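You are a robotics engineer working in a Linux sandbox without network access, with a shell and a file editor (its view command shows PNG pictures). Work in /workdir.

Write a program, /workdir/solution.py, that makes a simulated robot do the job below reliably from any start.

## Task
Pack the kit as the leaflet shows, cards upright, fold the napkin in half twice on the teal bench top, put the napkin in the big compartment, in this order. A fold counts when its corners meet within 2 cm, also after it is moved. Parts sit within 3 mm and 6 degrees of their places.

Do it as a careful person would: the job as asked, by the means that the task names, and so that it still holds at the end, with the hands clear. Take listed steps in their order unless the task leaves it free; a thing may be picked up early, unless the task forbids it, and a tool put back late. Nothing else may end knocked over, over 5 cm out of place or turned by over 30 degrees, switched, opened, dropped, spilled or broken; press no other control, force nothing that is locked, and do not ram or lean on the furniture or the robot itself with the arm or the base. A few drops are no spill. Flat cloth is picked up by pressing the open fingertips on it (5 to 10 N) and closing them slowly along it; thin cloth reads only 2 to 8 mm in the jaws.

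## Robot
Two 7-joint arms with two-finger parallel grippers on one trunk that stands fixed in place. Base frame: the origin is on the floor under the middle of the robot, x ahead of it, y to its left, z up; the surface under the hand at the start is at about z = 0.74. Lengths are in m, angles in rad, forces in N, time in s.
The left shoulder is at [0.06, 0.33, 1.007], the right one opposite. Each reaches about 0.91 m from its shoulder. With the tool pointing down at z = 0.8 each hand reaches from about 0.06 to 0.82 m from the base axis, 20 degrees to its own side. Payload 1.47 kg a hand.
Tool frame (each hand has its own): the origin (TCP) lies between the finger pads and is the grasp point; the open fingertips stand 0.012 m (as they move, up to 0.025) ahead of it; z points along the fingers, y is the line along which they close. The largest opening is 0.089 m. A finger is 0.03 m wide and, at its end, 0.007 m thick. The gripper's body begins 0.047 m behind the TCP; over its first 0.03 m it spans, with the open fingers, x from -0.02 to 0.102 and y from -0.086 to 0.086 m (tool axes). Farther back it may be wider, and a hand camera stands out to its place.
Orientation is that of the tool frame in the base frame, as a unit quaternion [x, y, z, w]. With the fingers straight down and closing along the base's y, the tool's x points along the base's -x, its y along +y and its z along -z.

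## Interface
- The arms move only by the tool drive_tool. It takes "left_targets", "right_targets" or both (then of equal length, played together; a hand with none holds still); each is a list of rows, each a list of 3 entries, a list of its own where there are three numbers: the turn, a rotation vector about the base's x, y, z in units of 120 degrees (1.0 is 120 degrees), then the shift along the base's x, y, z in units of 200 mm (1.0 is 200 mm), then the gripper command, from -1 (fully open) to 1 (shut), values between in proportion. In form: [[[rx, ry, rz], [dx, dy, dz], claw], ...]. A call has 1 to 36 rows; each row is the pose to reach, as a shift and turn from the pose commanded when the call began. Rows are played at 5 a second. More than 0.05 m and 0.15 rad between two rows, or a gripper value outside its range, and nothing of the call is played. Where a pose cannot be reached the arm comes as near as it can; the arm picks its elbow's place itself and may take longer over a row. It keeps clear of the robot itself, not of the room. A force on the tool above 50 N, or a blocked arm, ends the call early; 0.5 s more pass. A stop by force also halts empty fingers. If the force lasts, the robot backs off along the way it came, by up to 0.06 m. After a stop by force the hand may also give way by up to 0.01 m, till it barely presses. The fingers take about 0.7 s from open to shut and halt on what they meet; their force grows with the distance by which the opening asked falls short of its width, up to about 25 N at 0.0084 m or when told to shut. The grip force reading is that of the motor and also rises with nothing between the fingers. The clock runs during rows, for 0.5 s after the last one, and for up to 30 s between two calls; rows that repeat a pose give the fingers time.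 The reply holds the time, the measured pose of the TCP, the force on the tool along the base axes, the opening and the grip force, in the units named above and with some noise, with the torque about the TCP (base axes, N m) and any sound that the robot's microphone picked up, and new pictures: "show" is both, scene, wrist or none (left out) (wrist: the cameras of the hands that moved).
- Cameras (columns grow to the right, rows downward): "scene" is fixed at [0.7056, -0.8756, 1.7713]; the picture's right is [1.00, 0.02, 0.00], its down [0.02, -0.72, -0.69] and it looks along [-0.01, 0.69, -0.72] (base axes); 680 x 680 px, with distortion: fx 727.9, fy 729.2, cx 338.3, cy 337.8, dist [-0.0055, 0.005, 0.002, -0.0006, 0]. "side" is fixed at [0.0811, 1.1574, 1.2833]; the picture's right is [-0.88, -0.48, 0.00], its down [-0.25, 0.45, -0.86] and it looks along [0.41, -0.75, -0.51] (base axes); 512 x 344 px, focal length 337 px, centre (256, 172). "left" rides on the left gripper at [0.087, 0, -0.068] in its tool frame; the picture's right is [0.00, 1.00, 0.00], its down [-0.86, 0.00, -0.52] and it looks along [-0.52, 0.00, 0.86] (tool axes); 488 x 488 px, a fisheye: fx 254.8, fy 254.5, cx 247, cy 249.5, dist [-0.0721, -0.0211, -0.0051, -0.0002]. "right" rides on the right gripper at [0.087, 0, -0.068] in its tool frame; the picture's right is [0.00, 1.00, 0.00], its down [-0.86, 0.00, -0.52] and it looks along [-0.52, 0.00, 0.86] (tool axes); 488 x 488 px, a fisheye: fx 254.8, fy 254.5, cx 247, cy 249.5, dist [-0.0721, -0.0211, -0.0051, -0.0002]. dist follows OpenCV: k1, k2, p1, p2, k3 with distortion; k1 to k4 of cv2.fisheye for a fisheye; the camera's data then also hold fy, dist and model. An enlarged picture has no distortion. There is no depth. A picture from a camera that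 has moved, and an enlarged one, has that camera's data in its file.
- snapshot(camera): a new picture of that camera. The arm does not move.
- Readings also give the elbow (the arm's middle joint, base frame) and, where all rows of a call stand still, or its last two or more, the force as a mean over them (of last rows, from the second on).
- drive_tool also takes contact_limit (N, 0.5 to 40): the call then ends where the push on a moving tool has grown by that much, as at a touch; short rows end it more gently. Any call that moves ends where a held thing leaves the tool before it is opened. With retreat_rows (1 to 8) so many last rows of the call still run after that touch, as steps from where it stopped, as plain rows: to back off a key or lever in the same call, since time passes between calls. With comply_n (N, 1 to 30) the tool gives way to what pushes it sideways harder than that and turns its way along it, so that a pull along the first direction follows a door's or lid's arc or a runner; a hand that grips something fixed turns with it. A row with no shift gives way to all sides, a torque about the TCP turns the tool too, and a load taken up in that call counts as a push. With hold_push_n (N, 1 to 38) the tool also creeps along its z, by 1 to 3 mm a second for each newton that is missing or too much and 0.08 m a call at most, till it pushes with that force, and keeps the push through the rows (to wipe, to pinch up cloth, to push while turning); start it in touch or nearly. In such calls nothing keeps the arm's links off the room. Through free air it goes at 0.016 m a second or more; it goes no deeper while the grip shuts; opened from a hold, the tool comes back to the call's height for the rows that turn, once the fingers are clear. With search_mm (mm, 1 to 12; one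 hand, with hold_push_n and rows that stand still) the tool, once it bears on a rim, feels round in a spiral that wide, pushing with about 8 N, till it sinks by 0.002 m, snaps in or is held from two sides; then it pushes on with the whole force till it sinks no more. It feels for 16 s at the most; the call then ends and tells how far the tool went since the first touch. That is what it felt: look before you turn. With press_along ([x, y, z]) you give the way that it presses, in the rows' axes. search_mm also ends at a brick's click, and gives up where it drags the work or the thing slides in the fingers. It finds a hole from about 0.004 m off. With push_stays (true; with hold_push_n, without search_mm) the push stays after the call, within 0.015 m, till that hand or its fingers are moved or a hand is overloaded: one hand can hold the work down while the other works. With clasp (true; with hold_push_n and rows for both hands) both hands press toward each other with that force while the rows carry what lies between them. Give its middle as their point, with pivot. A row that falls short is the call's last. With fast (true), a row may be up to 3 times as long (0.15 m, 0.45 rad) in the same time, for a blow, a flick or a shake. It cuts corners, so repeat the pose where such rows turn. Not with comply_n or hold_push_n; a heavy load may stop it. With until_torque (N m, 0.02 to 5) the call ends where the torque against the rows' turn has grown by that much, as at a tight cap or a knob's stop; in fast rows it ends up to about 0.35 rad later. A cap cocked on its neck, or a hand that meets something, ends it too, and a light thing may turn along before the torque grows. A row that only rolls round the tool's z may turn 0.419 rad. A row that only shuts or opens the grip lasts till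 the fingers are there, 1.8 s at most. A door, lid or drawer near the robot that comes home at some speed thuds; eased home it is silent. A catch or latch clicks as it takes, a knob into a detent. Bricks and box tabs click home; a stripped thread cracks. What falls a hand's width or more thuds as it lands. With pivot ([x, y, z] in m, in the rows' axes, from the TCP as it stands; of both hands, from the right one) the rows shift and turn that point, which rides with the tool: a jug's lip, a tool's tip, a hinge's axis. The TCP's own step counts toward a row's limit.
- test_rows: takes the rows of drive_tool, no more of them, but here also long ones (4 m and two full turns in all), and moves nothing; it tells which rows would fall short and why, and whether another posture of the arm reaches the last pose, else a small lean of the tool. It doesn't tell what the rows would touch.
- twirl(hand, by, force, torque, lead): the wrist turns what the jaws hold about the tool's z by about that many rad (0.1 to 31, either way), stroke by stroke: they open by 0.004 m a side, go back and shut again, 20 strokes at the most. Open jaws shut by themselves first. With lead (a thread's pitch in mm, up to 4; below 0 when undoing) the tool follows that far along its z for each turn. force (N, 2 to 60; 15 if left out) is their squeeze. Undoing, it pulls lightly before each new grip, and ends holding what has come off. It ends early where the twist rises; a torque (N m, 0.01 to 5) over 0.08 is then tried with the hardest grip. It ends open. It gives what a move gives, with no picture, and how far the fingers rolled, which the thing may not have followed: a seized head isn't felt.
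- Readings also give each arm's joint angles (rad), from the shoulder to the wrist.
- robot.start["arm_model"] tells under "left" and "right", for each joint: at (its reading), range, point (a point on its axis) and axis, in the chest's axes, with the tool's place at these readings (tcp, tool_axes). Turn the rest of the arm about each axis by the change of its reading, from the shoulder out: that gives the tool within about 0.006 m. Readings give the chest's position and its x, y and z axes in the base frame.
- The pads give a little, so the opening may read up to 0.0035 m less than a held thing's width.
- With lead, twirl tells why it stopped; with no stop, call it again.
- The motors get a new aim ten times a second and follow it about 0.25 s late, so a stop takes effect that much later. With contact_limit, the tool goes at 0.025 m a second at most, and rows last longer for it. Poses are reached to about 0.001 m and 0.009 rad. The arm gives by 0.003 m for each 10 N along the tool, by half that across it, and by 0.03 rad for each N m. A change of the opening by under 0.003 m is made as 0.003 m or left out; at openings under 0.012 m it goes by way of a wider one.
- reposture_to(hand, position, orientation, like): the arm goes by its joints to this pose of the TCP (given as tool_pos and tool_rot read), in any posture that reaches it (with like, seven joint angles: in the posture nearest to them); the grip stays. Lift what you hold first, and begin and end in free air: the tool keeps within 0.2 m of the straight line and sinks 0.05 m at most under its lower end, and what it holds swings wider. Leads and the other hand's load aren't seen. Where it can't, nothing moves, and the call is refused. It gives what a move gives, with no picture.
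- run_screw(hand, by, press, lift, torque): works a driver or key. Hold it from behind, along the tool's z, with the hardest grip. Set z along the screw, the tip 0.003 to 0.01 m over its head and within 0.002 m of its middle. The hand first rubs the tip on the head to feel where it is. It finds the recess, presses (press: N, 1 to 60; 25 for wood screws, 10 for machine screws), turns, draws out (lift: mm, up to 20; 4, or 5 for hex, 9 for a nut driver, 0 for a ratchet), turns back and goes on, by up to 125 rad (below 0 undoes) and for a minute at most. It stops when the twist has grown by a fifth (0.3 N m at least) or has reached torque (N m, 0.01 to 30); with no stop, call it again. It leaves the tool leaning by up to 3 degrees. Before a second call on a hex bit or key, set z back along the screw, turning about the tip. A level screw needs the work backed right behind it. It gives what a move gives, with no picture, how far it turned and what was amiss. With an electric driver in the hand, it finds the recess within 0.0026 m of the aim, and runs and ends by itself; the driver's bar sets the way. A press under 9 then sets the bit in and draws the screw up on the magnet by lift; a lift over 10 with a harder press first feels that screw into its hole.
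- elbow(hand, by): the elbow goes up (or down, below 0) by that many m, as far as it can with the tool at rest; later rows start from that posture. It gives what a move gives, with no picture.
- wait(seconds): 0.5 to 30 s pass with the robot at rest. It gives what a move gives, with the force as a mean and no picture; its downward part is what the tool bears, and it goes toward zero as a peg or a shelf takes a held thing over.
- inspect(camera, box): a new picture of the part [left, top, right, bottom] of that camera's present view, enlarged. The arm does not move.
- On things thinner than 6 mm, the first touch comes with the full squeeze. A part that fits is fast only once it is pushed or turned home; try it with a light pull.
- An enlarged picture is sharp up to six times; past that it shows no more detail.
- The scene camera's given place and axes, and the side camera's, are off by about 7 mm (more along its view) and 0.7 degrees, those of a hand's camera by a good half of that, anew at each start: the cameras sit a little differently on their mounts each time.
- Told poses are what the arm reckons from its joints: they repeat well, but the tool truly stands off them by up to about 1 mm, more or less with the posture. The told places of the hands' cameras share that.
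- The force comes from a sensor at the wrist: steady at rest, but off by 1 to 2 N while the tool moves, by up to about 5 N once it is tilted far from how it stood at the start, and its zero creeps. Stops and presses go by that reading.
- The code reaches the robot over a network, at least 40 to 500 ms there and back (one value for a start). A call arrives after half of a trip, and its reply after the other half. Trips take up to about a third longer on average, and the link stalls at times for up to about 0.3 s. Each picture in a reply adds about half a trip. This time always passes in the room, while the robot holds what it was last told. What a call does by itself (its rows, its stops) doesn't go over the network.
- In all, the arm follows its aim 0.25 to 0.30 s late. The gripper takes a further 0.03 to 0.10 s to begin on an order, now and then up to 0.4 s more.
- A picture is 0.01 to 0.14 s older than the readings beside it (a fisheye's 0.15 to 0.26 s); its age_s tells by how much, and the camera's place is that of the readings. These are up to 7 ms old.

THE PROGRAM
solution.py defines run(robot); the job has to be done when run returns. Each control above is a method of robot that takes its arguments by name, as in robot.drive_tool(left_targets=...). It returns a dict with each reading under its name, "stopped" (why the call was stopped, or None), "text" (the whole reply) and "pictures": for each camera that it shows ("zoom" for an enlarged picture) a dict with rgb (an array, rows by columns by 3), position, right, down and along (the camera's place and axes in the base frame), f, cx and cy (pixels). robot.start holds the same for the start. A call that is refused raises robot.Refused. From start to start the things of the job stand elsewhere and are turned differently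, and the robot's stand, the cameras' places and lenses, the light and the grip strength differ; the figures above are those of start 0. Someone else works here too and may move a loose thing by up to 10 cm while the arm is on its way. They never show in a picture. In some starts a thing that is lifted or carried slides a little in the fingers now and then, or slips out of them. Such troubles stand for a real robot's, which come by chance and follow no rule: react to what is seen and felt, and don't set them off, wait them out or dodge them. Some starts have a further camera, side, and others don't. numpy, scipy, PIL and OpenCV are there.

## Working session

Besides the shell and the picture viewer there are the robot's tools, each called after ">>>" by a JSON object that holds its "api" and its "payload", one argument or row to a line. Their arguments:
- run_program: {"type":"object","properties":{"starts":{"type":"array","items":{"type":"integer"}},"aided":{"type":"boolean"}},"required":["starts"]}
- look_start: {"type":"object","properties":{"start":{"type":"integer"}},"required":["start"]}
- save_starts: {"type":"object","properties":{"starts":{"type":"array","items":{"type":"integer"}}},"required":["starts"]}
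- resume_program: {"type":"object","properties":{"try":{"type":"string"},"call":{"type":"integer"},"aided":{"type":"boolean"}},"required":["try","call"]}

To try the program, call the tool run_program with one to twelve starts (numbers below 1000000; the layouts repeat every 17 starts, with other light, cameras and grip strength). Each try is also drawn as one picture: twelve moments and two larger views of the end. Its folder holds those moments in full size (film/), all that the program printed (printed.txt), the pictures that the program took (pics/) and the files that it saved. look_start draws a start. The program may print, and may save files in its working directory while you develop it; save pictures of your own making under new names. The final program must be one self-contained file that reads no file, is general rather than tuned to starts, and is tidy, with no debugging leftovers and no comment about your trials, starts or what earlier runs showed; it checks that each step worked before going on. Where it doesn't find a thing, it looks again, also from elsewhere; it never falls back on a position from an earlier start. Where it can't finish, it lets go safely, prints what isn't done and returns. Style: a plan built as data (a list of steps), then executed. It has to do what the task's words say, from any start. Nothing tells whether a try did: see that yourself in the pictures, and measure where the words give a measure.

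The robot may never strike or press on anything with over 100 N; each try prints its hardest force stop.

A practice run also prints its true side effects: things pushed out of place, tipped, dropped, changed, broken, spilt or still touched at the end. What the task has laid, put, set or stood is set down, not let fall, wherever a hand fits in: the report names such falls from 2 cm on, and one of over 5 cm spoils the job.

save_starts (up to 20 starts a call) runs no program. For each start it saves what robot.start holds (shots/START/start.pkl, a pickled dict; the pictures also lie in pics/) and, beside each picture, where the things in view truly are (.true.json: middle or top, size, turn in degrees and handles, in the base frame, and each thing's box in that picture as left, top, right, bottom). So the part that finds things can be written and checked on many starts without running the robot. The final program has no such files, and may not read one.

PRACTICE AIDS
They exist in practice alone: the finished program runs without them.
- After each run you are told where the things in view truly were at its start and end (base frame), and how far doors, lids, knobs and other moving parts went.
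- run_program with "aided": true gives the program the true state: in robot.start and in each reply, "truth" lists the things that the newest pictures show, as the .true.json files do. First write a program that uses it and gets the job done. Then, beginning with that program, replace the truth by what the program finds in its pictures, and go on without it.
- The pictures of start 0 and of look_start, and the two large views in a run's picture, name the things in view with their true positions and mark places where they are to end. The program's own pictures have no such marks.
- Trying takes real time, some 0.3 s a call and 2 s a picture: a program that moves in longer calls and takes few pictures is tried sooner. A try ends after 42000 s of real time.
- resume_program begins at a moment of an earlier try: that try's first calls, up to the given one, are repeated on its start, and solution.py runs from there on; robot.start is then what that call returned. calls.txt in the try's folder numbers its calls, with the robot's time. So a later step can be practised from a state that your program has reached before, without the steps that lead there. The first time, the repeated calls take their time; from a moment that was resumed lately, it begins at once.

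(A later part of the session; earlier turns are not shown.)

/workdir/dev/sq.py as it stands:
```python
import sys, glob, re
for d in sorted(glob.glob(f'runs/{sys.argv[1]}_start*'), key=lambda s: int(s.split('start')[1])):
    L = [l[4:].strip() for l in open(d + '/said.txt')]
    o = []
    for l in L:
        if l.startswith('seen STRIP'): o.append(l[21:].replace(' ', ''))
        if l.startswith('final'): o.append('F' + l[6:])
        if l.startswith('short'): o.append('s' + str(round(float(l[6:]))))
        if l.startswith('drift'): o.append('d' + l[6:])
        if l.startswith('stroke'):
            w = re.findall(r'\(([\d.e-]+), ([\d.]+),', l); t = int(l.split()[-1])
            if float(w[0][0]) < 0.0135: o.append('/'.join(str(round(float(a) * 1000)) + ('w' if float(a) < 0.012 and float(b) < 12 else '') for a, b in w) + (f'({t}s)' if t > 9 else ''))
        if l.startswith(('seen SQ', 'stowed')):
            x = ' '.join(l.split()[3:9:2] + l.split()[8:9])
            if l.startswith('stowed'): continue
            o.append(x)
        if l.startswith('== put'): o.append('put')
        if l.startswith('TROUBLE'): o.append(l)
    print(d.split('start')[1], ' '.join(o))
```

>>> {"api": "run_program", "payload": {
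  "starts": [94,95,96,97,98,99,100,101],
  "aided": true
}}

```text
start 94: the program ran to its end; ended at 919 s after 574 calls; force stops 0; side effects: none; picture: runs/093_start94/film.png
truly, at the start (base frame, m): gift box middle [0.628, -0.052, 0.758], turned -91.0 degrees; dill seed jar middle [0.62, -0.397, 0.773], turned 153.0 degrees; mustard seed jar middle [0.483, -0.329, 0.773], turned -65.0 degrees; chilli flake jar middle [0.695, -0.274, 0.773], turned 47.0 degrees; peppercorn jar middle [0.513, -0.44, 0.773], turned -20.0 degrees; garlic bulb middle [0.69, -0.454, 0.766], turned 136.0 degrees; salt pot middle [0.575, -0.311, 0.769], turned 104.0 degrees; vinegar bottle middle [0.815, -0.398, 0.793], turned 61.0 degrees; wooden tamper middle [0.672, -0.348, 0.785], turned 90.0 degrees; box divider middle [0.573, -0.215, 0.767], turned 0.0 degrees; gift card middle [0.743, -0.214, 0.773], turned 0.0 degrees; kit price ticket middle [0.861, -0.306, 0.769], turned -97.0 degrees; napkin middle [0.583, 0.301, 0.742], its own corners [[0.415, 0.439, 0.741], [0.446, 0.134, 0.741], [0.752, 0.159, 0.741], [0.72, 0.473, 0.741]], 92% lying open; teal bench top top [0.613, 0.09, 0.74], turned -90.0 degrees; big compartment top [0.572, -0.052, 0.746], turned -91.0 degrees; cup tread middle [0.488, -0.81, 0.746], turned -90.0 degrees
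truly, at the end (base frame, m): gift box middle [0.629, -0.052, 0.758], turned -91.0 degrees; dill seed jar middle [0.719, 0.027, 0.779], turned -167.0 degrees; mustard seed jar middle [0.718, -0.027, 0.779], turned -57.0 degrees; chilli flake jar middle [0.718, -0.079, 0.779], turned 56.0 degrees; peppercorn jar middle [0.717, -0.133, 0.779], turned 9.0 degrees; garlic bulb middle [0.773, 0.026, 0.772], turned 109.0 degrees; salt pot middle [0.773, -0.027, 0.775], turned 83.0 degrees; vinegar bottle middle [0.772, -0.08, 0.799], turned 90.0 degrees; wooden tamper middle [0.773, -0.133, 0.791], turned 119.0 degrees; box divider middle [0.684, -0.052, 0.769], turned 89.0 degrees; gift card middle [0.457, -0.014, 0.773], turned 89.0 degrees; kit price ticket middle [0.456, -0.107, 0.769], turned -91.0 degrees; napkin middle [0.564, -0.05, 0.752], its own corners [[0.495, 0.028, 0.747], [0.487, 0.022, 0.75], [0.492, 0.022, 0.749], [0.495, 0.025, 0.748]], 24% lying open; teal bench top top [0.613, 0.09, 0.74], turned -90.0 degrees; big compartment top [0.573, -0.051, 0.746], turned -91.0 degrees; cup tread middle [0.488, -0.81, 0.746], turned -90.0 degrees

start 95: the program ran to its end; ended at 1077 s after 609 calls; force stops 0; side effects: none; picture: runs/093_start95/film.png
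truly, at the start (base frame, m): gift box middle [0.581, -0.028, 0.758], turned -92.0 degrees; dill seed jar middle [0.396, -0.299, 0.773], turned -117.0 degrees; mustard seed jar middle [0.856, -0.261, 0.773], turned -14.0 degrees; chilli flake jar middle [0.62, -0.314, 0.773], turned -172.0 degrees; peppercorn jar middle [0.504, -0.462, 0.773], turned 13.0 degrees; garlic bulb middle [0.366, -0.386, 0.766], turned 112.0 degrees; salt pot middle [0.938, -0.289, 0.769], turned 136.0 degrees; vinegar bottle middle [0.519, -0.307, 0.793], turned 26.0 degrees; wooden tamper middle [0.593, -0.395, 0.785], turned 179.0 degrees; box divider middle [0.584, -0.208, 0.767], turned 2.0 degrees; gift card middle [0.754, -0.201, 0.773], turned 2.0 degrees; kit price ticket middle [0.703, -0.38, 0.769], turned -73.0 degrees; napkin middle [0.604, 0.291, 0.742], its own corners [[0.468, 0.461, 0.741], [0.435, 0.157, 0.741], [0.739, 0.117, 0.741], [0.774, 0.43, 0.741]], 92% lying open; teal bench top top [0.613, 0.09, 0.74], turned -90.0 degrees; big compartment top [0.526, -0.025, 0.746], turned -92.0 degrees; divider rack middle [0.639, -0.206, 0.748], turned 2.0 degrees
truly, at the end (base frame, m): gift box middle [0.583, -0.027, 0.758], turned -93.0 degrees; dill seed jar middle [0.675, 0.048, 0.779], turned -80.0 degrees; mustard seed jar middle [0.672, -0.004, 0.779], turned 17.0 degrees; chilli flake jar middle [0.671, -0.057, 0.779], turned -145.0 degrees; peppercorn jar middle [0.668, -0.11, 0.779], turned 51.0 degrees; garlic bulb middle [0.731, 0.046, 0.772], turned 176.0 degrees; salt pot middle [0.729, -0.007, 0.775], turned 114.0 degrees; vinegar bottle middle [0.726, -0.061, 0.799], turned 43.0 degrees; wooden tamper middle [0.723, -0.112, 0.791], turned -144.0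 degrees; box divider middle [0.638, -0.029, 0.769], turned 87.0 degrees; gift card middle [0.411, 0.017, 0.773], turned 87.0 degrees; kit price ticket middle [0.406, -0.076, 0.769], turned -93.0 degrees; napkin middle [0.519, -0.017, 0.75], its own corners [[0.461, 0.073, 0.747], [0.447, 0.055, 0.749], [0.453, 0.057, 0.749], [0.46, 0.073, 0.748]], 26% lying open; teal bench top top [0.613, 0.09, 0.74], turned -90.0 degrees; big compartment top [0.527, -0.024, 0.746], turned -93.0 degrees; cup tread middle [0.488, -0.81, 0.746], turned -90.0 degrees

start 96: the program ran to its end; ended at 796 s after 525 calls; force stops 0; side effects: none; picture: runs/093_start96/film.png
truly, at the start (base frame, m): gift box middle [0.576, -0.142, 0.758], turned -85.0 degrees; dill seed jar middle [0.677, -0.525, 0.773], turned -157.0 degrees; mustard seed jar middle [0.644, -0.418, 0.773], turned -173.0 degrees; chilli flake jar middle [0.866, -0.337, 0.773], turned 50.0 degrees; peppercorn jar middle [0.528, -0.514, 0.773], turned -112.0 degrees; garlic bulb middle [0.704, -0.415, 0.766], turned -147.0 degrees; salt pot middle [0.507, -0.441, 0.769], turned 86.0 degrees; vinegar bottle middle [0.365, -0.49, 0.793], turned 17.0 degrees; wooden tamper middle [0.354, -0.382, 0.785], turned -50.0 degrees; box divider middle [0.55, -0.344, 0.767], turned -1.0 degrees; gift card middle [0.72, -0.345, 0.773], turned -1.0 degrees; kit price ticket middle [0.855, -0.428, 0.769], turned -71.0 degrees; napkin middle [0.594, 0.24, 0.742], its own corners [[0.439, 0.393, 0.741], [0.442, 0.087, 0.741], [0.749, 0.084, 0.741], [0.745, 0.399, 0.741]], 92% lying open; teal bench top top [0.613, -0.01, 0.74], turned -90.0 degrees; big compartment top [0.52, -0.147, 0.746], turned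 -85.0 degrees
truly, at the end (base frame, m): gift box middle [0.576, -0.142, 0.758], turned -85.0 degrees; dill seed jar middle [0.656, -0.055, 0.779], turned -112.0 degrees; mustard seed jar middle [0.662, -0.109, 0.779], turned -145.0 degrees; chilli flake jar middle [0.666, -0.16, 0.779], turned 105.0 degrees; peppercorn jar middle [0.671, -0.213, 0.779], turned -78.0 degrees; garlic bulb middle [0.711, -0.05, 0.772], turned -176.0 degrees; salt pot middle [0.716, -0.102, 0.775], turned 121.0 degrees; vinegar bottle middle [0.721, -0.156, 0.799], turned 61.0 degrees; wooden tamper middle [0.726, -0.21, 0.791], turned 5.0 degrees; box divider middle [0.63, -0.137, 0.769], turned 95.0 degrees; gift card middle [0.401, -0.122, 0.773], turned 95.0 degrees; kit price ticket middle [0.41, -0.216, 0.769], turned -85.0 degrees; napkin middle [0.509, -0.144, 0.753], its own corners [[0.432, -0.076, 0.747], [0.439, -0.076, 0.749], [0.43, -0.079, 0.749], [0.432, -0.081, 0.747]], 23% lying open; teal bench top top [0.613, -0.01, 0.74], turned -90.0 degrees; big compartment top [0.52, -0.147, 0.746], turned -85.0 degrees; cup tread middle [0.488, -0.91, 0.746], turned -90.0 degrees

start 97: the program ran to its end; ended at 1159 s after 586 calls; force stops 0; side effects: none; picture: runs/093_start97/film.png
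truly, at the start (base frame, m): gift box middle [0.631, -0.054, 0.758], turned -89.0 degrees; dill seed jar middle [0.807, -0.435, 0.773], turned -137.0 degrees; mustard seed jar middle [0.908, -0.223, 0.773], turned 74.0 degrees; chilli flake jar middle [0.334, -0.267, 0.773], turned 25.0 degrees; peppercorn jar middle [0.466, -0.315, 0.773], turned -101.0 degrees; garlic bulb middle [0.705, -0.31, 0.766], turned 104.0 degrees; salt pot middle [0.536, -0.286, 0.769], turned 152.0 degrees; vinegar bottle middle [0.376, -0.092, 0.793], turned -84.0 degrees; wooden tamper middle [0.669, -0.374, 0.785], turned 114.0 degrees; box divider middle [0.573, -0.215, 0.767], turned 0.0 degrees; gift card middle [0.743, -0.214, 0.773], turned 0.0 degrees; kit price ticket middle [0.845, -0.301, 0.769], turned -64.0 degrees; napkin middle [0.639, 0.336, 0.742], its own corners [[0.456, 0.455, 0.741], [0.521, 0.155, 0.741], [0.823, 0.214, 0.741], [0.756, 0.522, 0.741]], 92% lying open; teal bench top top [0.613, 0.09, 0.74], turned -90.0 degrees; big compartment top [0.575, -0.054, 0.746], turned -89.0 degrees; divider rack middle [0.628, -0.215, 0.748], turned 0.0 degrees
truly, at the end (base frame, m): gift box middle [0.631, -0.054, 0.758], turned -89.0 degrees; dill seed jar middle [0.718, 0.027, 0.779], turned -101.0 degrees; mustard seed jar middle [0.719, -0.026, 0.779], turned 35.0 degrees; chilli flake jar middle [0.72, -0.08, 0.779], turned 46.0 degrees; peppercorn jar middle [0.721, -0.133, 0.779], turned -91.0 degrees; garlic bulb middle [0.773, 0.027, 0.772], turned 152.0 degrees; salt pot middle [0.775, -0.026, 0.775], turned 143.0 degrees; vinegar bottle middle [0.776, -0.079, 0.799], turned -24.0 degrees; wooden tamper middle [0.776, -0.131, 0.791], turned 145.0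 degrees; box divider middle [0.685, -0.054, 0.769], turned 91.0 degrees; gift card middle [0.459, -0.02, 0.773], turned 91.0 degrees; kit price ticket middle [0.457, -0.114, 0.769], turned -89.0 degrees; napkin middle [0.562, -0.046, 0.752], its own corners [[0.496, 0.021, 0.747], [0.478, 0.017, 0.748], [0.48, 0.019, 0.748], [0.488, 0.007, 0.747]], 23% lying open; teal bench top top [0.613, 0.09, 0.74], turned -90.0 degrees; big compartment top [0.575, -0.055, 0.746], turned -89.0 degrees; cup tread middle [0.488, -0.81, 0.746], turned -90.0 degrees

start 98: the program ran to its end; ended at 1230 s after 654 calls; force stops 0; side effects: none; picture: runs/093_start98/film.png
truly, at the start (base frame, m): gift box middle [0.539, -0.045, 0.758], turned -94.0 degrees; dill seed jar middle [0.846, -0.418, 0.773], turned -64.0 degrees; mustard seed jar middle [0.859, -0.278, 0.773], turned 66.0 degrees; chilli flake jar middle [0.42, -0.447, 0.773], turned 81.0 degrees; peppercorn jar middle [0.653, -0.426, 0.773], turned 119.0 degrees; garlic bulb middle [0.432, -0.336, 0.766], turned 50.0 degrees; salt pot middle [0.341, -0.279, 0.769], turned -44.0 degrees; vinegar bottle middle [0.591, -0.415, 0.793], turned -179.0 degrees; wooden tamper middle [0.747, -0.411, 0.785], turned 158.0 degrees; box divider middle [0.546, -0.238, 0.767], turned 6.0 degrees; gift card middle [0.715, -0.22, 0.773], turned 6.0 degrees; kit price ticket middle [0.669, -0.351, 0.769], turned -52.0 degrees; napkin middle [0.547, 0.282, 0.742], its own corners [[0.361, 0.395, 0.741], [0.434, 0.098, 0.741], [0.734, 0.166, 0.741], [0.658, 0.471, 0.741]], 92% lying open; teal bench top top [0.613, 0.09, 0.74], turned -90.0 degrees; big compartment top [0.483, -0.041, 0.746], turned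 -94.0 degrees; cup tread middle [0.488, -0.81, 0.746], turned -90.0 degrees
truly, at the end (base frame, m): gift box middle [0.539, -0.045, 0.758], turned -94.0 degrees; dill seed jar middle [0.632, 0.029, 0.779], turned -38.0 degrees; mustard seed jar middle [0.629, -0.024, 0.779], turned 73.0 degrees; chilli flake jar middle [0.627, -0.077, 0.779], turned 127.0 degrees; peppercorn jar middle [0.623, -0.13, 0.779], turned 146.0 degrees; garlic bulb middle [0.688, 0.026, 0.772], turned 102.0 degrees; salt pot middle [0.685, -0.027, 0.775], turned -6.0 degrees; vinegar bottle middle [0.681, -0.079, 0.799], turned -143.0 degrees; wooden tamper middle [0.678, -0.134, 0.791], turned -165.0 degrees; box divider middle [0.594, -0.048, 0.769], turned 86.0 degrees; gift card middle [0.368, 0.003, 0.773], turned 86.0 degrees; kit price ticket middle [0.362, -0.091, 0.769], turned -94.0 degrees; napkin middle [0.469, -0.035, 0.75], its own corners [[0.395, 0.043, 0.747], [0.395, 0.03, 0.75], [0.392, 0.034, 0.749], [0.394, 0.04, 0.747]], 24% lying open; teal bench top top [0.613, 0.09, 0.74], turned -90.0 degrees; big compartment top [0.483, -0.041, 0.746], turned -94.0 degrees; cup tread middle [0.488, -0.81, 0.746], turned -90.0 degrees
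Looking again: the salt pot slipped out of the fingers.

start 99: the program ran to its end; ended at 1116 s after 581 calls; force stops 0; side effects: none; picture: runs/093_start99/film.png
truly, at the start (base frame, m): gift box middle [0.596, -0.058, 0.758], turned -92.0 degrees; dill seed jar middle [0.568, -0.393, 0.773], turned 87.0 degrees; mustard seed jar middle [0.349, -0.262, 0.773], turned 153.0 degrees; chilli flake jar middle [0.718, -0.356, 0.773], turned -125.0 degrees; peppercorn jar middle [0.459, -0.272, 0.773], turned 100.0 degrees; garlic bulb middle [0.634, -0.376, 0.766], turned -5.0 degrees; salt pot middle [0.63, -0.299, 0.769], turned -148.0 degrees; vinegar bottle middle [0.804, -0.395, 0.793], turned -172.0 degrees; wooden tamper middle [0.383, -0.347, 0.785], turned -41.0 degrees; box divider middle [0.573, -0.215, 0.767], turned 0.0 degrees; gift card middle [0.743, -0.214, 0.773], turned 0.0 degrees; kit price ticket middle [0.859, -0.208, 0.769], turned -95.0 degrees; napkin middle [0.635, 0.311, 0.742], its own corners [[0.459, 0.44, 0.741], [0.507, 0.137, 0.741], [0.812, 0.179, 0.741], [0.762, 0.49, 0.741]], 93% lying open; teal bench top top [0.613, 0.09, 0.74], turned -90.0 degrees; big compartment top [0.54, -0.056, 0.746], turned -92.0 degrees; divider rack middle [0.628, -0.215, 0.748], turned 0.0 degrees
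truly, at the end (base frame, m): gift box middle [0.596, -0.058, 0.758], turned -92.0 degrees; dill seed jar middle [0.687, 0.018, 0.779], turned 145.0 degrees; mustard seed jar middle [0.686, -0.035, 0.779], turned 141.0 degrees; chilli flake jar middle [0.683, -0.088, 0.779], turned -107.0 degrees; peppercorn jar middle [0.682, -0.141, 0.779], turned 105.0 degrees; garlic bulb middle [0.743, 0.017, 0.772], turned -45.0 degrees; salt pot middle [0.741, -0.036, 0.775], turned -131.0 degrees; vinegar bottle middle [0.739, -0.09, 0.799], turned -144.0 degrees; wooden tamper middle [0.737, -0.143, 0.791], turned -3.0 degrees; box divider middle [0.652, -0.059, 0.769], turned 88.0 degrees; gift card middle [0.424, -0.015, 0.773], turned 88.0 degrees; kit price ticket middle [0.42, -0.109, 0.769], turned -92.0 degrees; napkin middle [0.542, -0.057, 0.754], its own corners [[0.5, 0.034, 0.747], [0.485, 0.027, 0.748], [0.497, 0.022, 0.749], [0.494, 0.029, 0.747]], 23% lying open; teal bench top top [0.613, 0.09, 0.74], turned -90.0 degrees; big compartment top [0.54, -0.056, 0.746], turned -92.0 degrees; cup tread middle [0.488, -0.81, 0.746], turned -90.0 degrees

start 100: the program ran to its end; ended at 987 s after 645 calls; force stops 0; side effects: none; picture: runs/093_start100/film.png
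truly, at the start (base frame, m): gift box middle [0.616, -0.059, 0.758], turned -90.0 degrees; dill seed jar middle [0.904, -0.138, 0.773], turned -79.0 degrees; mustard seed jar middle [0.374, -0.208, 0.773], turned -154.0 degrees; chilli flake jar middle [0.464, -0.326, 0.773], turned -51.0 degrees; peppercorn jar middle [0.669, -0.356, 0.773], turned 107.0 degrees; garlic bulb middle [0.55, -0.31, 0.766], turned -27.0 degrees; salt pot middle [0.635, -0.285, 0.769], turned 35.0 degrees; vinegar bottle middle [0.533, -0.427, 0.793], turned -173.0 degrees; wooden tamper middle [0.32, -0.292, 0.785], turned 84.0 degrees; box divider middle [0.544, -0.213, 0.767], turned -1.0 degrees; gift card middle [0.714, -0.215, 0.773], turned -1.0 degrees; kit price ticket middle [0.731, -0.381, 0.769], turned -96.0 degrees; napkin middle [0.559, 0.305, 0.742], its own corners [[0.377, 0.425, 0.741], [0.44, 0.125, 0.741], [0.742, 0.182, 0.741], [0.677, 0.49, 0.741]], 93% lying open; teal bench top top [0.613, 0.09, 0.74], turned -90.0 degrees; big compartment top [0.56, -0.058, 0.746], turned -90.0 degrees; divider rack middle [0.599, -0.213, 0.748], turned -1.0 degrees
truly, at the end (base frame, m): gift box middle [0.616, -0.056, 0.758], turned -90.0 degrees; dill seed jar middle [0.704, 0.023, 0.779], turned -99.0 degrees; mustard seed jar middle [0.704, -0.03, 0.779], turned -74.0 degrees; chilli flake jar middle [0.704, -0.083, 0.779], turned -42.0 degrees; peppercorn jar middle [0.704, -0.136, 0.779], turned 117.0 degrees; garlic bulb middle [0.76, 0.023, 0.772], turned -22.0 degrees; salt pot middle [0.759, -0.03, 0.775], turned 51.0 degrees; vinegar bottle middle [0.759, -0.083, 0.799], turned -146.0 degrees; wooden tamper middle [0.759, -0.137, 0.791], turned 117.0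 degrees; box divider middle [0.671, -0.056, 0.769], turned 90.0 degrees; gift card middle [0.443, -0.02, 0.773], turned 90.0 degrees; kit price ticket middle [0.442, -0.113, 0.769], turned -90.0 degrees; napkin middle [0.549, -0.056, 0.751], its own corners [[0.489, 0.028, 0.747], [0.48, 0.021, 0.751], [0.473, 0.02, 0.748], [0.473, 0.018, 0.747]], 24% lying open; teal bench top top [0.613, 0.09, 0.74], turned -90.0 degrees; big compartment top [0.56, -0.056, 0.746], turned -90.0 degrees; cup tread middle [0.488, -0.81, 0.746], turned -90.0 degrees

start 101: the program ran to its end; ended at 984 s after 555 calls; force stops 0; side effects: none; picture: runs/093_start101/film.png
truly, at the start (base frame, m): gift box middle [0.621, -0.134, 0.758], turned -94.0 degrees; dill seed jar middle [0.443, -0.386, 0.773], turned 58.0 degrees; mustard seed jar middle [0.481, -0.544, 0.773], turned 55.0 degrees; chilli flake jar middle [0.851, -0.415, 0.773], turned 173.0 degrees; peppercorn jar middle [0.49, -0.447, 0.773], turned 52.0 degrees; garlic bulb middle [0.681, -0.391, 0.766], turned 88.0 degrees; salt pot middle [0.313, -0.372, 0.769], turned 44.0 degrees; vinegar bottle middle [0.824, -0.316, 0.793], turned -100.0 degrees; wooden tamper middle [0.642, -0.473, 0.785], turned 61.0 degrees; box divider middle [0.528, -0.31, 0.767], turned 1.0 degrees; gift card middle [0.698, -0.305, 0.773], turned 1.0 degrees; kit price ticket middle [0.743, -0.399, 0.769], turned -82.0 degrees; napkin middle [0.617, 0.219, 0.742], its own corners [[0.451, 0.359, 0.741], [0.478, 0.054, 0.741], [0.784, 0.075, 0.741], [0.756, 0.389, 0.741]], 93% lying open; teal bench top top [0.613, -0.01, 0.74], turned -90.0 degrees; big compartment top [0.565, -0.13, 0.746], turned -94.0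 degrees; cup tread middle [0.488, -0.91, 0.746], turned -90.0 degrees
truly, at the end (base frame, m): gift box middle [0.621, -0.133, 0.758], turned -94.0 degrees; dill seed jar middle [0.715, -0.059, 0.779], turned 84.0 degrees; mustard seed jar middle [0.712, -0.111, 0.779], turned 101.0 degrees; chilli flake jar middle [0.708, -0.164, 0.779], turned -140.0 degrees; peppercorn jar middle [0.704, -0.218, 0.779], turned 68.0 degrees; garlic bulb middle [0.771, -0.063, 0.772], turned 111.0 degrees; salt pot middle [0.768, -0.116, 0.775], turned 110.0 degrees; vinegar bottle middle [0.763, -0.169, 0.799], turned -84.0 degrees; wooden tamper middle [0.76, -0.221, 0.791], turned 97.0 degrees; box divider middle [0.676, -0.137, 0.769], turned 86.0 degrees; gift card middle [0.452, -0.085, 0.773], turned 86.0 degrees; kit price ticket middle [0.445, -0.179, 0.769], turned -94.0 degrees; napkin middle [0.555, -0.126, 0.753], its own corners [[0.482, -0.049, 0.747], [0.476, -0.06, 0.749], [0.48, -0.058, 0.749], [0.481, -0.051, 0.747]], 23% lying open; teal bench top top [0.613, -0.01, 0.74], turned -90.0 degrees; big compartment top [0.565, -0.13, 0.746], turned -94.0 degrees; cup tread middle [0.488, -0.91, 0.746], turned -90.0 degrees
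```

```bash
cd /workdir && python3 dev/sq.py 093 && python3 dev/reg.py 083 085 088 089 092 093; cat /tmp/t6.py; wc -l dev/p[0-9]_*.py
```

```text
94 2/2 A[-7,0]B[-6,-5] 11/7w F[-0.7,-0.3] [9,4,1] [-10,-6,2] 14 0.26 s9 1 3w [6,1,-2] [-5,-1,6] 14 0.25 s2 put 7/10 [-5,-8,-8] [0,3,6] 10 0.24 s1
95 2w/3w A[-5,-1]B[-4,0] 8w/9 F[-0.7,4.4] [14,0,-3] [-8,10,12] 27 0.26 s14 2 [6,-8,-10] [-3,15,18] 26 0.27 s1 put 11/5 [-6,-12,-13] [2,19,19] 23 0.26 s1
96 3w/4w A[-7,0]B[-7,-6] 6w/9 F[-1.4,-2.3] [7,1,-3] [-3,-7,1] 10 0.26 s8 put 5/5 [9,8,7] [-2,-4,1] 9 0.23 s8
97 2/4w A[-5,-1]B[-7,-8] 12/8 F[-0.9,-9.3] [8,6,1] [-5,-13,-8] 15 0.26 s9 2 [-1,-3,-8] [3,-5,1] 8 0.26 s-2 put 7/8 [-2,-8,-18] [2,-11,1] 18 0.23 s1
98 4w/2 A[-5,-1]B[-6,1] 13/16 4/3 F[-2.4,-1.5] [9,0,-3] [-2,5,9] 16 0.26 s9 put 12/10 [11,9,8] [-3,3,6] 11 0.24 s12 2 [3,1,-1] [4,10,13] 13 0.24 s1
99 2/4w A[-7,0]B[-7,-6] 4/7w F[-1.2,-3.5] [15,13,12] [-10,-6,-2] 18 0.25 s14 4 [2,3,2] [-7,1,5] 12 0.24 s-2 put 6/8 [-13,-8,-13] [-2,4,10] 17 0.23 s0
100 3w/2 A[-4,0]B[-3,1] 6w/6w F[-1.4,11.2] [11,12,-3] [-8,-8,3] 18 0.25 s10 2 [7,7,-8] [-3,-4,6] 18 0.25 s2 put 8/7 [7,7,-9] [-1,-3,7] 19 0.24 s6
101 2/4w A[-6,0]B[-7,-6] 11/4w F[-2.2,-0.1] [14,4,1] [-8,2,6] 18 0.25 s14 2 [3,-7,-10] [1,10,13] 18 0.25 s2 put 6w/5 [-4,-5,-6] [2,9,11] 13 0.23 s2
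L [ 2.1 -0.1 -3.6] sd 7.1 -> 5.3
A [-2.5  0.3  3.8] sd 8.7 -> 6.7
[-4.3 -1.4] 16 m after 3 [3.9 1.2] [2.  3.2]
[-4.  -1.5] 7 m after 3 [4.8 2.2] [1.2 2.7]
[-3.  -1.5] 8 m after 3 [0.8 2.1] [1.5 2.6]
[-2.4 -0.8] 8 m after 3 [1.  0.6] [0.6 5.6]
[0. 0.] 10 m after 3 [-1.5 -0. ] [1.2 2.6]
(-2.0,1.0|-3,4) (-1.8,-0.3|-4,14) (-1.7,1.2|-11,12) (-1.5,2.5|-1,12*) (-1.5,4.7|-22,14) (-1.3,-2.3|-1,-2) (-1.0,2.7|-2,15*) (-1.0,3.7|-3,7) (-0.8,-2.5|3,4) (-0.5,3.5|-3,1) (-0.5,1.0|-4,7) (-0.3,2.2|0,7) (0.0,-0.7|-9,7) (0.2,0.7|-10,10) (0.5,4.0|-2,-2) (0.7,6.5|-6,-6) (1.0,-1.5|-6,-4) (1.0,1.0|-1,-5) (1.0,12.0|1,0) (1.2,-2.7|-2,4) (1.5,-8.5|-2,-8) (1.7,-0.5|4,-2) (1.7,1.7|1,1) (1.7,0.5|-5,4) (1.7,1.2|2,-9) (1.7,5.2|-14,18) (2.0,-2.2|6,-2*) (2.0,3.5|0,3) (2.0,2.0|0,0) (2.2,2.0|0,-1) (2.2,3.0|1,-9) (2.2,-2.7|0,-1) (2.7,6.0|-8,10) (3.0,2.5|0,-7) (3.2,2.0|4,-14) (3.2,-3.5|1,-9) (3.5,-2.7|6,-5) (3.5,1.5|9,-6*) (3.7,2.7|1,-2) (4.0,-3.5|2,-1) (4.5,1.2|4,-8) (4.5,1.5|4,6) (5.0,-0.2|4,-6) (5.0,9.2|15,-12) (5.0,4.2|17,-13*) (5.2,3.7|9,-8) (5.7,1.0|11,-12) (6.2,3.7|16,-24) (6.2,4.0|-3,9)
import glob, re, numpy as np, sys
for r in sys.argv[1:]:
    D = sorted(glob.glob(f'runs/{r}_start*')); s = open(D[0] + '/solution.py').read()
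    print(r, re.findall(r'^(?:LEAD|OFF2|LAST)\w* = [^#\n]*', s, re.M), re.findall(r'for (?:before, )?wide, narrow in .*', s))
    X = []
    for d in D:
        t = [l.split() for l in open(d + '/said.txt') if 'seen SQ' in l]
        if t: X.append(eval(t[0][4]) + eval(t[0][6]))
    X = np.array(X); print('  L', X[:, 1] - X[:, 0], (X[:, 1] - X[:, 0]).mean().round(1), 'A', X[:, 4] - X[:, 3], (X[:, 4] - X[:, 3]).mean().round(1), 'c2', X[:, 0], X[:, 3].mean().round(1))
  226 dev/p0_base.py
  206 dev/p1_hand.py
  191 dev/p2_edges.py
  113 dev/p3_kit.py
  195 dev/p4_parts.py
   98 dev/p5_plan.py
  363 dev/p6_pack.py
   94 dev/p7_napkin.py
  319 dev/p8_fold.py
   45 dev/p9_job.py
 1850 total
```

```bash
cd /workdir && cat dev/p8_fold.py
```

```text
# ---------------------------------------------------------------- handling cloth

WIDE = 0.087                                 # the opening for gathering the most cloth
LEAD = {'left': -0.0024, 'right': -0.0008}   # where the strip is taken, from its middle, as laying it shifts the halves
# The fingertips' way down into the box, along which the hems trail: x, height, and lean in degrees.
LANDING = ((-0.09, 0.128, 0), (-0.09, 0.07, 25), (-0.009, 0.022, 15), (0.018, 0.008, 0))


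def stroke(hands, start, end, force, way=0 * UP):
    """Presses the fingertips on the cloth and slowly shuts or opens them; given a way, only the finger on that side moves.

    The hands quiver a little, so that no row waits for the fingers and friction does not halt them.
    """
    narrow, wide = sorted((start, end))
    ramp = [*np.linspace(wide, max(wide - 0.016, narrow, 0.0135), 5), *np.arange(wide - 0.022, max(narrow, 0.0135), -0.006), narrow]
    widths = [start] * 6 + (ramp if start > end else ramp[::-1]) + [end] * (1 if narrow else 3)
    steps = [upright((width - start) / 2 * way + 0.6 * (fingertip(width) - fingertip(start)) * UP,
                     0.003 * (-1) ** k * (4 < k < len(ramp) + 5)) for k, width in enumerate(widths)]
    t0 = hands[0].rig.reading['clock']  # dev
    dev_stopped = hands[0].rig.play({hand: [Pose(hand.pose.p + step.p, step.R @ hand.pose.R) for step in steps] for hand in hands},
                      {hand: [claw_for(width) for width in widths] for hand in hands}, hold_push_n=force, press_along=[0, 0, -1])
    say(" stroke", dev_stopped, [(h.width, float(h.read('finger_force')), float(h.read('contact_force')[2])) for h in hands], round(hands[0].rig.reading['clock'] - t0))


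def gather(hands, start, end, force, way=0 * UP):
    """Gathers a pleat in each hand, and eases the hands off the cloth."""
    stroke(hands, start, end, force, way)
    hands[0].rig.move({hand: [hand.pose + 0.007 * UP] for hand in hands}, hold=2)
    say('pinch', [(h.name, h.width, float(h.read('finger_force'))) for h in hands])


def open_toward(rig, way, opening):
    """Opens the hands so that only the finger on this side moves."""
    widths = {hand: np.linspace(max(hand.width, 0.0135), opening, int(opening / 0.008)) for hand in rig.hands}
    rig.play({hand: [hand.pose + (width - hand.width) / 2 * way for width in widths[hand]] for hand in widths},
             {hand: [claw_for(width) for width in widths[hand]] for hand in widths})


def pinch(hands, opening, force):
    """Takes a pleat of a single layer in each hand, pressing harder till none comes up empty; gives the force it took."""
    rig, poses = hands[0].rig, {hand: [hand.pose] for hand in hands}
    for more in (0, 1, 2, 3.5):
        gather(hands, opening, 0, force + more)
        if all(hand.width > 0.001 for hand in hands):
            return force + more
        rig.grip(hands, opening)
        rig.move(poses)
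    return None


def pinch_middle(rig, along):
    """Gathers the strip's middle till its bend stands above the pads, which would else squeeze the inner layer out.

    The hands are centred by sight between the strokes. The last stroke is made only if the corners would else miss
    each other. Gives the length gathered from each half.
    """
    def offsets():
        return np.nan_to_num([cloth_middle(hand.look()) @ along + LEAD[hand.name] for hand in rig.hands])

    poses, gathered = {hand: hand.pose + -fingertip(WIDE) * UP for hand in rig.hands}, (WIDE - 0.016) / 2
    gather(rig.hands, WIDE, 0.016, 11)
    for before, wide, narrow in ((0.016, 0.05, 0.016), (0.016, 0.044, 0), (0.006, 0.03, 0)):
        rig.grip(rig.hands, wide)
        for tries_left in (2, 1, 0):
            rig.move({hand: [hand.pose.at_height(pose.p[2] + 0.03), pose + 0.03 * UP, pose + fingertip(wide) * UP]
                      for hand, pose in poses.items()}, hold=3)
            shifts = offsets()
            say(' centre', shifts * 1000)
            if not tries_left or abs(shifts).max() < 0.0012:
                break
            poses = {hand: poses[hand] + shift * along for hand, shift in zip(rig.hands, shifts)}
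        gather(rig.hands, wide, narrow, 11)
        gathered += (wide - before) / 2
        say(' final', offsets() * 1000) if not narrow else None
        if not narrow and abs(offsets()[0] + 0.001) < 0.003:
            break
    peek(rig, 'pinched', -np.cross(UP, pair_frame(rig).R[:, 0]))
    return gathered


def let_go(rig, way, opening, wipe):
    """Opens the fingers ahead, wipes the pleat over with the finger behind it, and lifts the hands."""
    steps = [(share * opening, 0.0) for share in (0.35, 0.7, 1, 1)] + [(opening, share) for share in (0.3, 0.6, 1)]
    paths = {hand: [hand.pose + (width / 2 * (way + abs(hand.pose.R[2, 1]) * UP) + share * (wipe * way + 0.008 * UP))
                    for width, share in steps] for hand in rig.hands}
    rig.play(paths, {hand: [claw_for(width) for width, _ in steps] for hand in rig.hands})
    rig.move({hand: [hand.arm.eased(hand.pose + 0.1 * UP)] for hand in rig.hands})


def tip_frame(hand):
    return upright(hand.pose([0, 0, fingertip(hand.width)]), hand.pose.yaw)


def pair_frame(rig):
    """A frame between the fingertips of both hands, with x from the right to the left one."""
    right, left = tip_frame(rig.right).p, tip_frame(rig.left).p
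    return upright((right + left) / 2, bearing(left - right))


def pull_taut(rig):
    """Draws the hands apart till the cloth between them pulls."""
    way = pair_frame(rig).R[:, 0]
    rig.move({hand: [hand.arm.eased(hand.pose + 0.023 * UP)] for hand in rig.hands}, pace=0.02, hold=1)
    for step in [0.012] + [0.002] * 9:
        rig.move({hand: [hand.arm.eased(hand.pose + step * hand.side * way)] for hand in rig.hands}, hold=2)
        pull = -(rig.left.read('contact_force') - rig.right.read('contact_force')) @ way / 2
        if pull > 1.5:
            break
    say('taut', round(norm(rig.left.pose.p - rig.right.pose.p), 4), round(pull, 2))


def carry_cloth(rig, grips, start, frames, pace):
    stopped = rig.carry(grips, between(start, frames, pace))
    if stopped or any(hand.width < 0.001 for hand in grips):
        raise Trouble(f'the napkin cannot be carried: {stopped or "it slipped"}')


def hang_and_lay(rig, drop, end, way, rolls, run_up):
    """Lifts the cloth till it hangs by so much from both hands, and draws it out flat along the way till they are at the end.

    Over the run-up they sink but slowly, so that the hems trail. They lean along the way by the rolls:
    by the first while the cloth hangs, by the second at the end.
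    """
    def rolled(frame, angle):
        return Pose(frame.p, turn(angle * np.cross(UP, way)) @ frame.R)

    frame = pair_frame(rig)
    grips = {hand: frame.inv() @ hand.pose for hand in rig.hands}
    low = rolled(end, rolls[0]) + ((drop - 0.01) * (UP - way) - 0.015 * way)
    top = low + (0.045 * UP - run_up * way)
    end = rolled(end, rolls[1]) + 0.007 * np.sin(rolls[1]) * UP
    carry_cloth(rig, grips, frame, [frame.at_height(top.p[2])] + [top] * 6, 0.03)
    peek(rig, 'hang', way)
    carry_cloth(rig, grips, top, [low, end + (0.016 * UP - 0.02 * way), end], 0.02)
    peek(rig, 'laid', way)


# ---------------------------------------------------------------- folding

class Folder:
    """Keeps track of the napkin, folds it beside the box and draws it into the big compartment."""

    def __init__(self, rig, packer):
        self.rig, self.packer = rig, packer
        self.cloth, self.size = None, None
        self.border = None                         # how far the first stripe is from the hem that will end on top
        self.hand, self.level = rig.left, 0.0      # the hand that looks at it, and the height of what it lies on

    @property
    def wall(self):
        """The y of the box's left side at its widest."""
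        return self.packer.box([[-0.18, 0.118, 0], [0.18, 0.118, 0]])[:, 1].max()

    def see(self, near, height):
        """Looks down on the napkin, first over the given point and then round it."""
        hand = self.hand
        self.rig.other(hand).park()
        hand.grip(OPEN)
        spots = [near + np.array(shift) for shift in ([0, 0, 0], [0, 0.15, 0], [-0.15, -0.15, 0], [0.1, 0, 0])]
        for _ in range(7):
            spot = np.clip(spots.pop(0), [0.36, -0.3, BENCH], [0.7, 0.65, BENCH])
            hand.go(hand.arm.eased(overhead(spot, 0, height)), hold=3)
            view = hand.look()
            self.cloth = find_cloth(view, self.level + 0.002)
            if self.cloth:
                pixels = view.project(self.cloth.outline)
                if view.inside(pixels, 12).all() and not sample(cv2.dilate(gripper_mask(view), np.ones((9, 9))), pixels).any():
                    peek(self, 'seen', view)
                    return
                spots.insert(0, self.cloth.frame.p)
                height = min(0.48, height + 0.03)
            if not spots:
                break
        raise Trouble('the napkin is not to be seen whole')

    def touch_down(self, spots, opening, layers):
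        """Brings each hand's open fingertips just over its spot (point, yaw, tilt), unless the napkin has been moved."""
        poses = {hand: tips_at(point + (self.level + 0.003 + 0.0015 * layers) * UP, yaw, tilt, opening) for hand, (point, yaw, tilt) in spots.items()}
        middle = np.mean([pose.p for pose in poses.values()], 0)
        for hand, pose in poses.items():
            hand.grip(opening)
            apart = (pose.p - middle) * max(0, 0.14 / (norm(pose.p - middle) + 1e-9) - 1)
            hand.go(hand.arm.eased(pose + (0.07 * UP + apart)), hold=2)
        if not self.cloth.lies_in(self.hand.look()):
            self.see(self.cloth.frame.p, 0.4)
            raise Moved('the napkin does not stay where it is')
        self.rig.move({hand: [pose + 0.02 * UP, pose] for hand, pose in poses.items()}, pace=0.025)

    def slide(self, point, yaw, layers, start, goal):
        """Presses the left hand's open fingertips on a point of the cloth, and slides it along from one frame to another."""
        hand = self.rig.left
        self.touch_down({hand: (point, yaw, 0.0)}, 0.08, layers)
        path = between(hand.pose, [goal @ start.inv() @ hand.pose], 0.02, 0.25)
        hand.play([hand.pose] * 6 + path, hold_push_n=3, press_along=[0, 0, -1])
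        hand.move(hand.pose + 0.04 * UP)

    def confirm(self, angle, shares):
        """Makes sure that the napkin's sides along and across the heading are these shares of its full size."""
        excess = self.cloth.sides(angle) - self.size * np.array(shares)[:, None]
        say('excess', excess.ravel() * 1000)
        if abs(excess).max() > 0.04:
            raise Trouble('the napkin does not lie neatly folded')

    def find(self):
        self.see(self.packer.box([0, 0.36, 0]), 0.4)
        self.size, self.border = 1.03 * self.cloth.sides(0).mean(), self.cloth.first_stripe(np.pi / 2, 0.5)

    def side_spots(self):
        right, left = self.cloth.line(np.pi / 2, 0.5, 0.02)
        yaw = bearing(left - right)
        return {self.rig.right: (right, yaw, rad(4)), self.rig.left: (left, yaw, 0.0)}

    def spots_across(self, right, left):
        """Spots for two hands close together, which stand back to back."""
        yaw = bearing(left - right)
        return {self.rig.right: (right, yaw + np.pi, -rad(2)), self.rig.left: (left, yaw, 0.0)}

    def draw_near(self):
        """Slides the napkin toward the robot by its near edge, till the right hand reaches the middle of its side."""
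        for _ in range(3):
            point, far = self.cloth.line(0, 0.5, 0.03)
            start, goal = upright(point, bearing(far - point)), upright([0.31, self.wall + 0.18, BENCH])
            if self.rig.right.arm.spare(tips_at(*self.side_spots()[self.rig.right], 0)) > 0.012:
                return
            self.slide(point, start.yaw, 1, start, goal)
            self.see(goal([0.13, 0, 0]), 0.4)
        raise Trouble('the napkin cannot be drawn within reach')

    def fold_first(self):
        """Lifts the napkin by the middles of two sides, and lays it down as a strip."""
        self.draw_near()
        rig, half = self.rig, self.cloth.sides(np.pi / 2)[1].mean() / 2
        self.touch_down(self.side_spots(), 0.036, 1)
        if not pinch(rig.hands, 0.036, 7.5):
            raise Trouble('the napkin cannot be pinched')
        pull_taut(rig)
        strip = upright([0.43, min(self.wall + 0.25, 0.335), BENCH + 0.005], rad(30))
        way = -strip.R[:, 1]
        hang_and_lay(rig, half - 0.014, strip + half / 2 * way, way, (rad(22), rad(10)), 0.05)
        let_go(rig, way, 0.04, 0.025)
        self.see(strip.p, 0.34)
        self.confirm(rad(30), (1, 0.5))

    def fold_second(self):
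        """Lifts the strip by its middle, and lays it down as a square."""
        rig, half, along = self.rig, self.cloth.sides(rad(120))[1].mean() / 2, self.cloth.facing(rad(30)).R[:, 0]
        self.touch_down(self.spots_across(*self.cloth.line(rad(120), 0.5, 0.018) + np.outer([LEAD['right'], LEAD['left']], along)), WIDE, 2)
        gathered = pinch_middle(rig, along)
        crease = upright([0.485 - self.wall / 4, self.wall + 0.115, BENCH + 0.006], np.pi / 2)
        way = -crease.R[:, 1]
        hang_and_lay(rig, half - gathered + 0.008, crease, way, (rad(35), rad(30)), crease.p[0] - 0.315)
        let_go(rig, way, 0.085, 0.04)
        self.see(crease.p, 0.28)

    def tighten(self, allowed):
        """Draws the top layer out to the other hems by a small pleat, while its check shows that it falls short of them."""
        hand = self.rig.left
        for _ in range(3):
            stripes = [self.cloth.first_stripe(0, share) - self.border for share in (0.25, 0.45, 0.65, 0.87)]
            short = np.unwrap([0.005, *stripes], period=CHECK)[-1]
            say('short', short * 1000)
            if short < allowed:
                break
            back, front = self.cloth.line(0, 0.87, 0)
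            hem = upright(back, bearing(front - back))
            self.touch_down({hand: (hem([0.04 + short, 0, 0]), hem.yaw + np.pi / 2, 0.0)}, 0.026, 3)
            force = pinch([hand], 0.026, 4.5)
            if force:
                pulled = hand.pose + min(short, 0.012) * hem.R @ [-1, -0.5, 0]
                hand.move(hand.pose + 0.004 * UP, pulled + 0.004 * UP, pulled + -0.004 * UP, pace=0.005)
                stroke([hand], 0, 0.026, force)
            hand.move(hand.pose + 0.04 * UP)
            self.see(self.cloth.frame.p, 0.28)

    def stow(self):
        """Lifts the napkin by a tall pleat, stands that in the box, and spreads it."""
        self.confirm(0, (0.5, 0.5))
        rig, box = self.rig, self.packer.box
        shares = 1 - (0.04 + WIDE / 2) / self.cloth.sides(np.pi / 2)[1, ::-1, None]
        self.touch_down(self.spots_across(*self.cloth.line(np.pi / 2, shares, 0.02)), WIDE, 4)
        way = -pair_frame(rig).R[:, 1]
        poses = {hand: hand.pose + ((0.078 - WIDE) / 2 * way + (fingertip(0.078) - fingertip(WIDE)) * UP) for hand in rig.hands}
        gather(rig.hands, WIDE, 0.018, 12, way)
        peek(rig, 'gathered', way)
        rig.move({hand: [hand.pose + 0.015 * UP] for hand in poses})
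        open_toward(rig, way, 0.078)
        rig.move({hand: [pose + 0.015 * UP, pose] for hand, pose in poses.items()})
        gather(rig.hands, 0.078, 0, 7, way)
        peek(rig, 'pinched', way)
        frame = pair_frame(rig)
        landing = [box @ Pose([x, 0, FLOOR + z], turn([0, rad(lean), 0]) @ turn([0, 0, np.pi / 2])) for x, z, lean in LANDING]
        carry_cloth(rig, {hand: frame.inv() @ hand.pose for hand in rig.hands}, frame, [frame.at_height(landing[0].p[2]), *landing], 0.018)
        peek(rig, 'leg', box.R[:, 0])
        open_toward(rig, -box.R[:, 0], 0.018)
        stroke(rig.hands, 0.018, 0.085, 3, -box.R[:, 0])
        peek(rig, 'spread', box.R[:, 0])
        self.level = FLOOR

    def smooth(self):
        """Draws the napkin out flat in the box by its hems."""
        rig, box, back = self.rig, self.packer.box, -self.packer.box.R[:, 0]
        poses = {hand: hand.pose + (0.05 * back + (0.006 + fingertip(0) - fingertip(0.085)) * UP) for hand in rig.hands}
        rig.move({hand: [hand.pose + 0.045 * UP, pose + 0.03 * UP] for hand, pose in poses.items()}, pace=0.02)
        rig.grip(rig.hands, 0.0135)
        rig.move({hand: [pose] for hand, pose in poses.items()}, pace=0.02)
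        paths = {hand: [pose] * 6 + between(pose, [pose + 0.038 * back], 0.008) for hand, pose in poses.items()}
        rig.play(paths, {}, hold_push_n=3, press_along=[0, 0, -1])
        peek(rig, 'drawn', box.R[:, 0])
        rig.move({hand: [hand.arm.eased(hand.pose + 0.1 * UP)] for hand in rig.hands})
        self.see(box(BAY), 0.28)

    def confirm_stowed(self):
        box = self.packer.box
        peek(self, 'stowed', self.hand.look())
        say('sides', self.cloth.sides(box.yaw).ravel() * 1000)
        if abs(box.inv()(self.cloth.outline) - BAY)[:, :2].max() > 0.115 or self.cloth.sides(box.yaw).min() < 0.3 * self.size:
            raise Trouble('the napkin does not lie flat in the big compartment')
```

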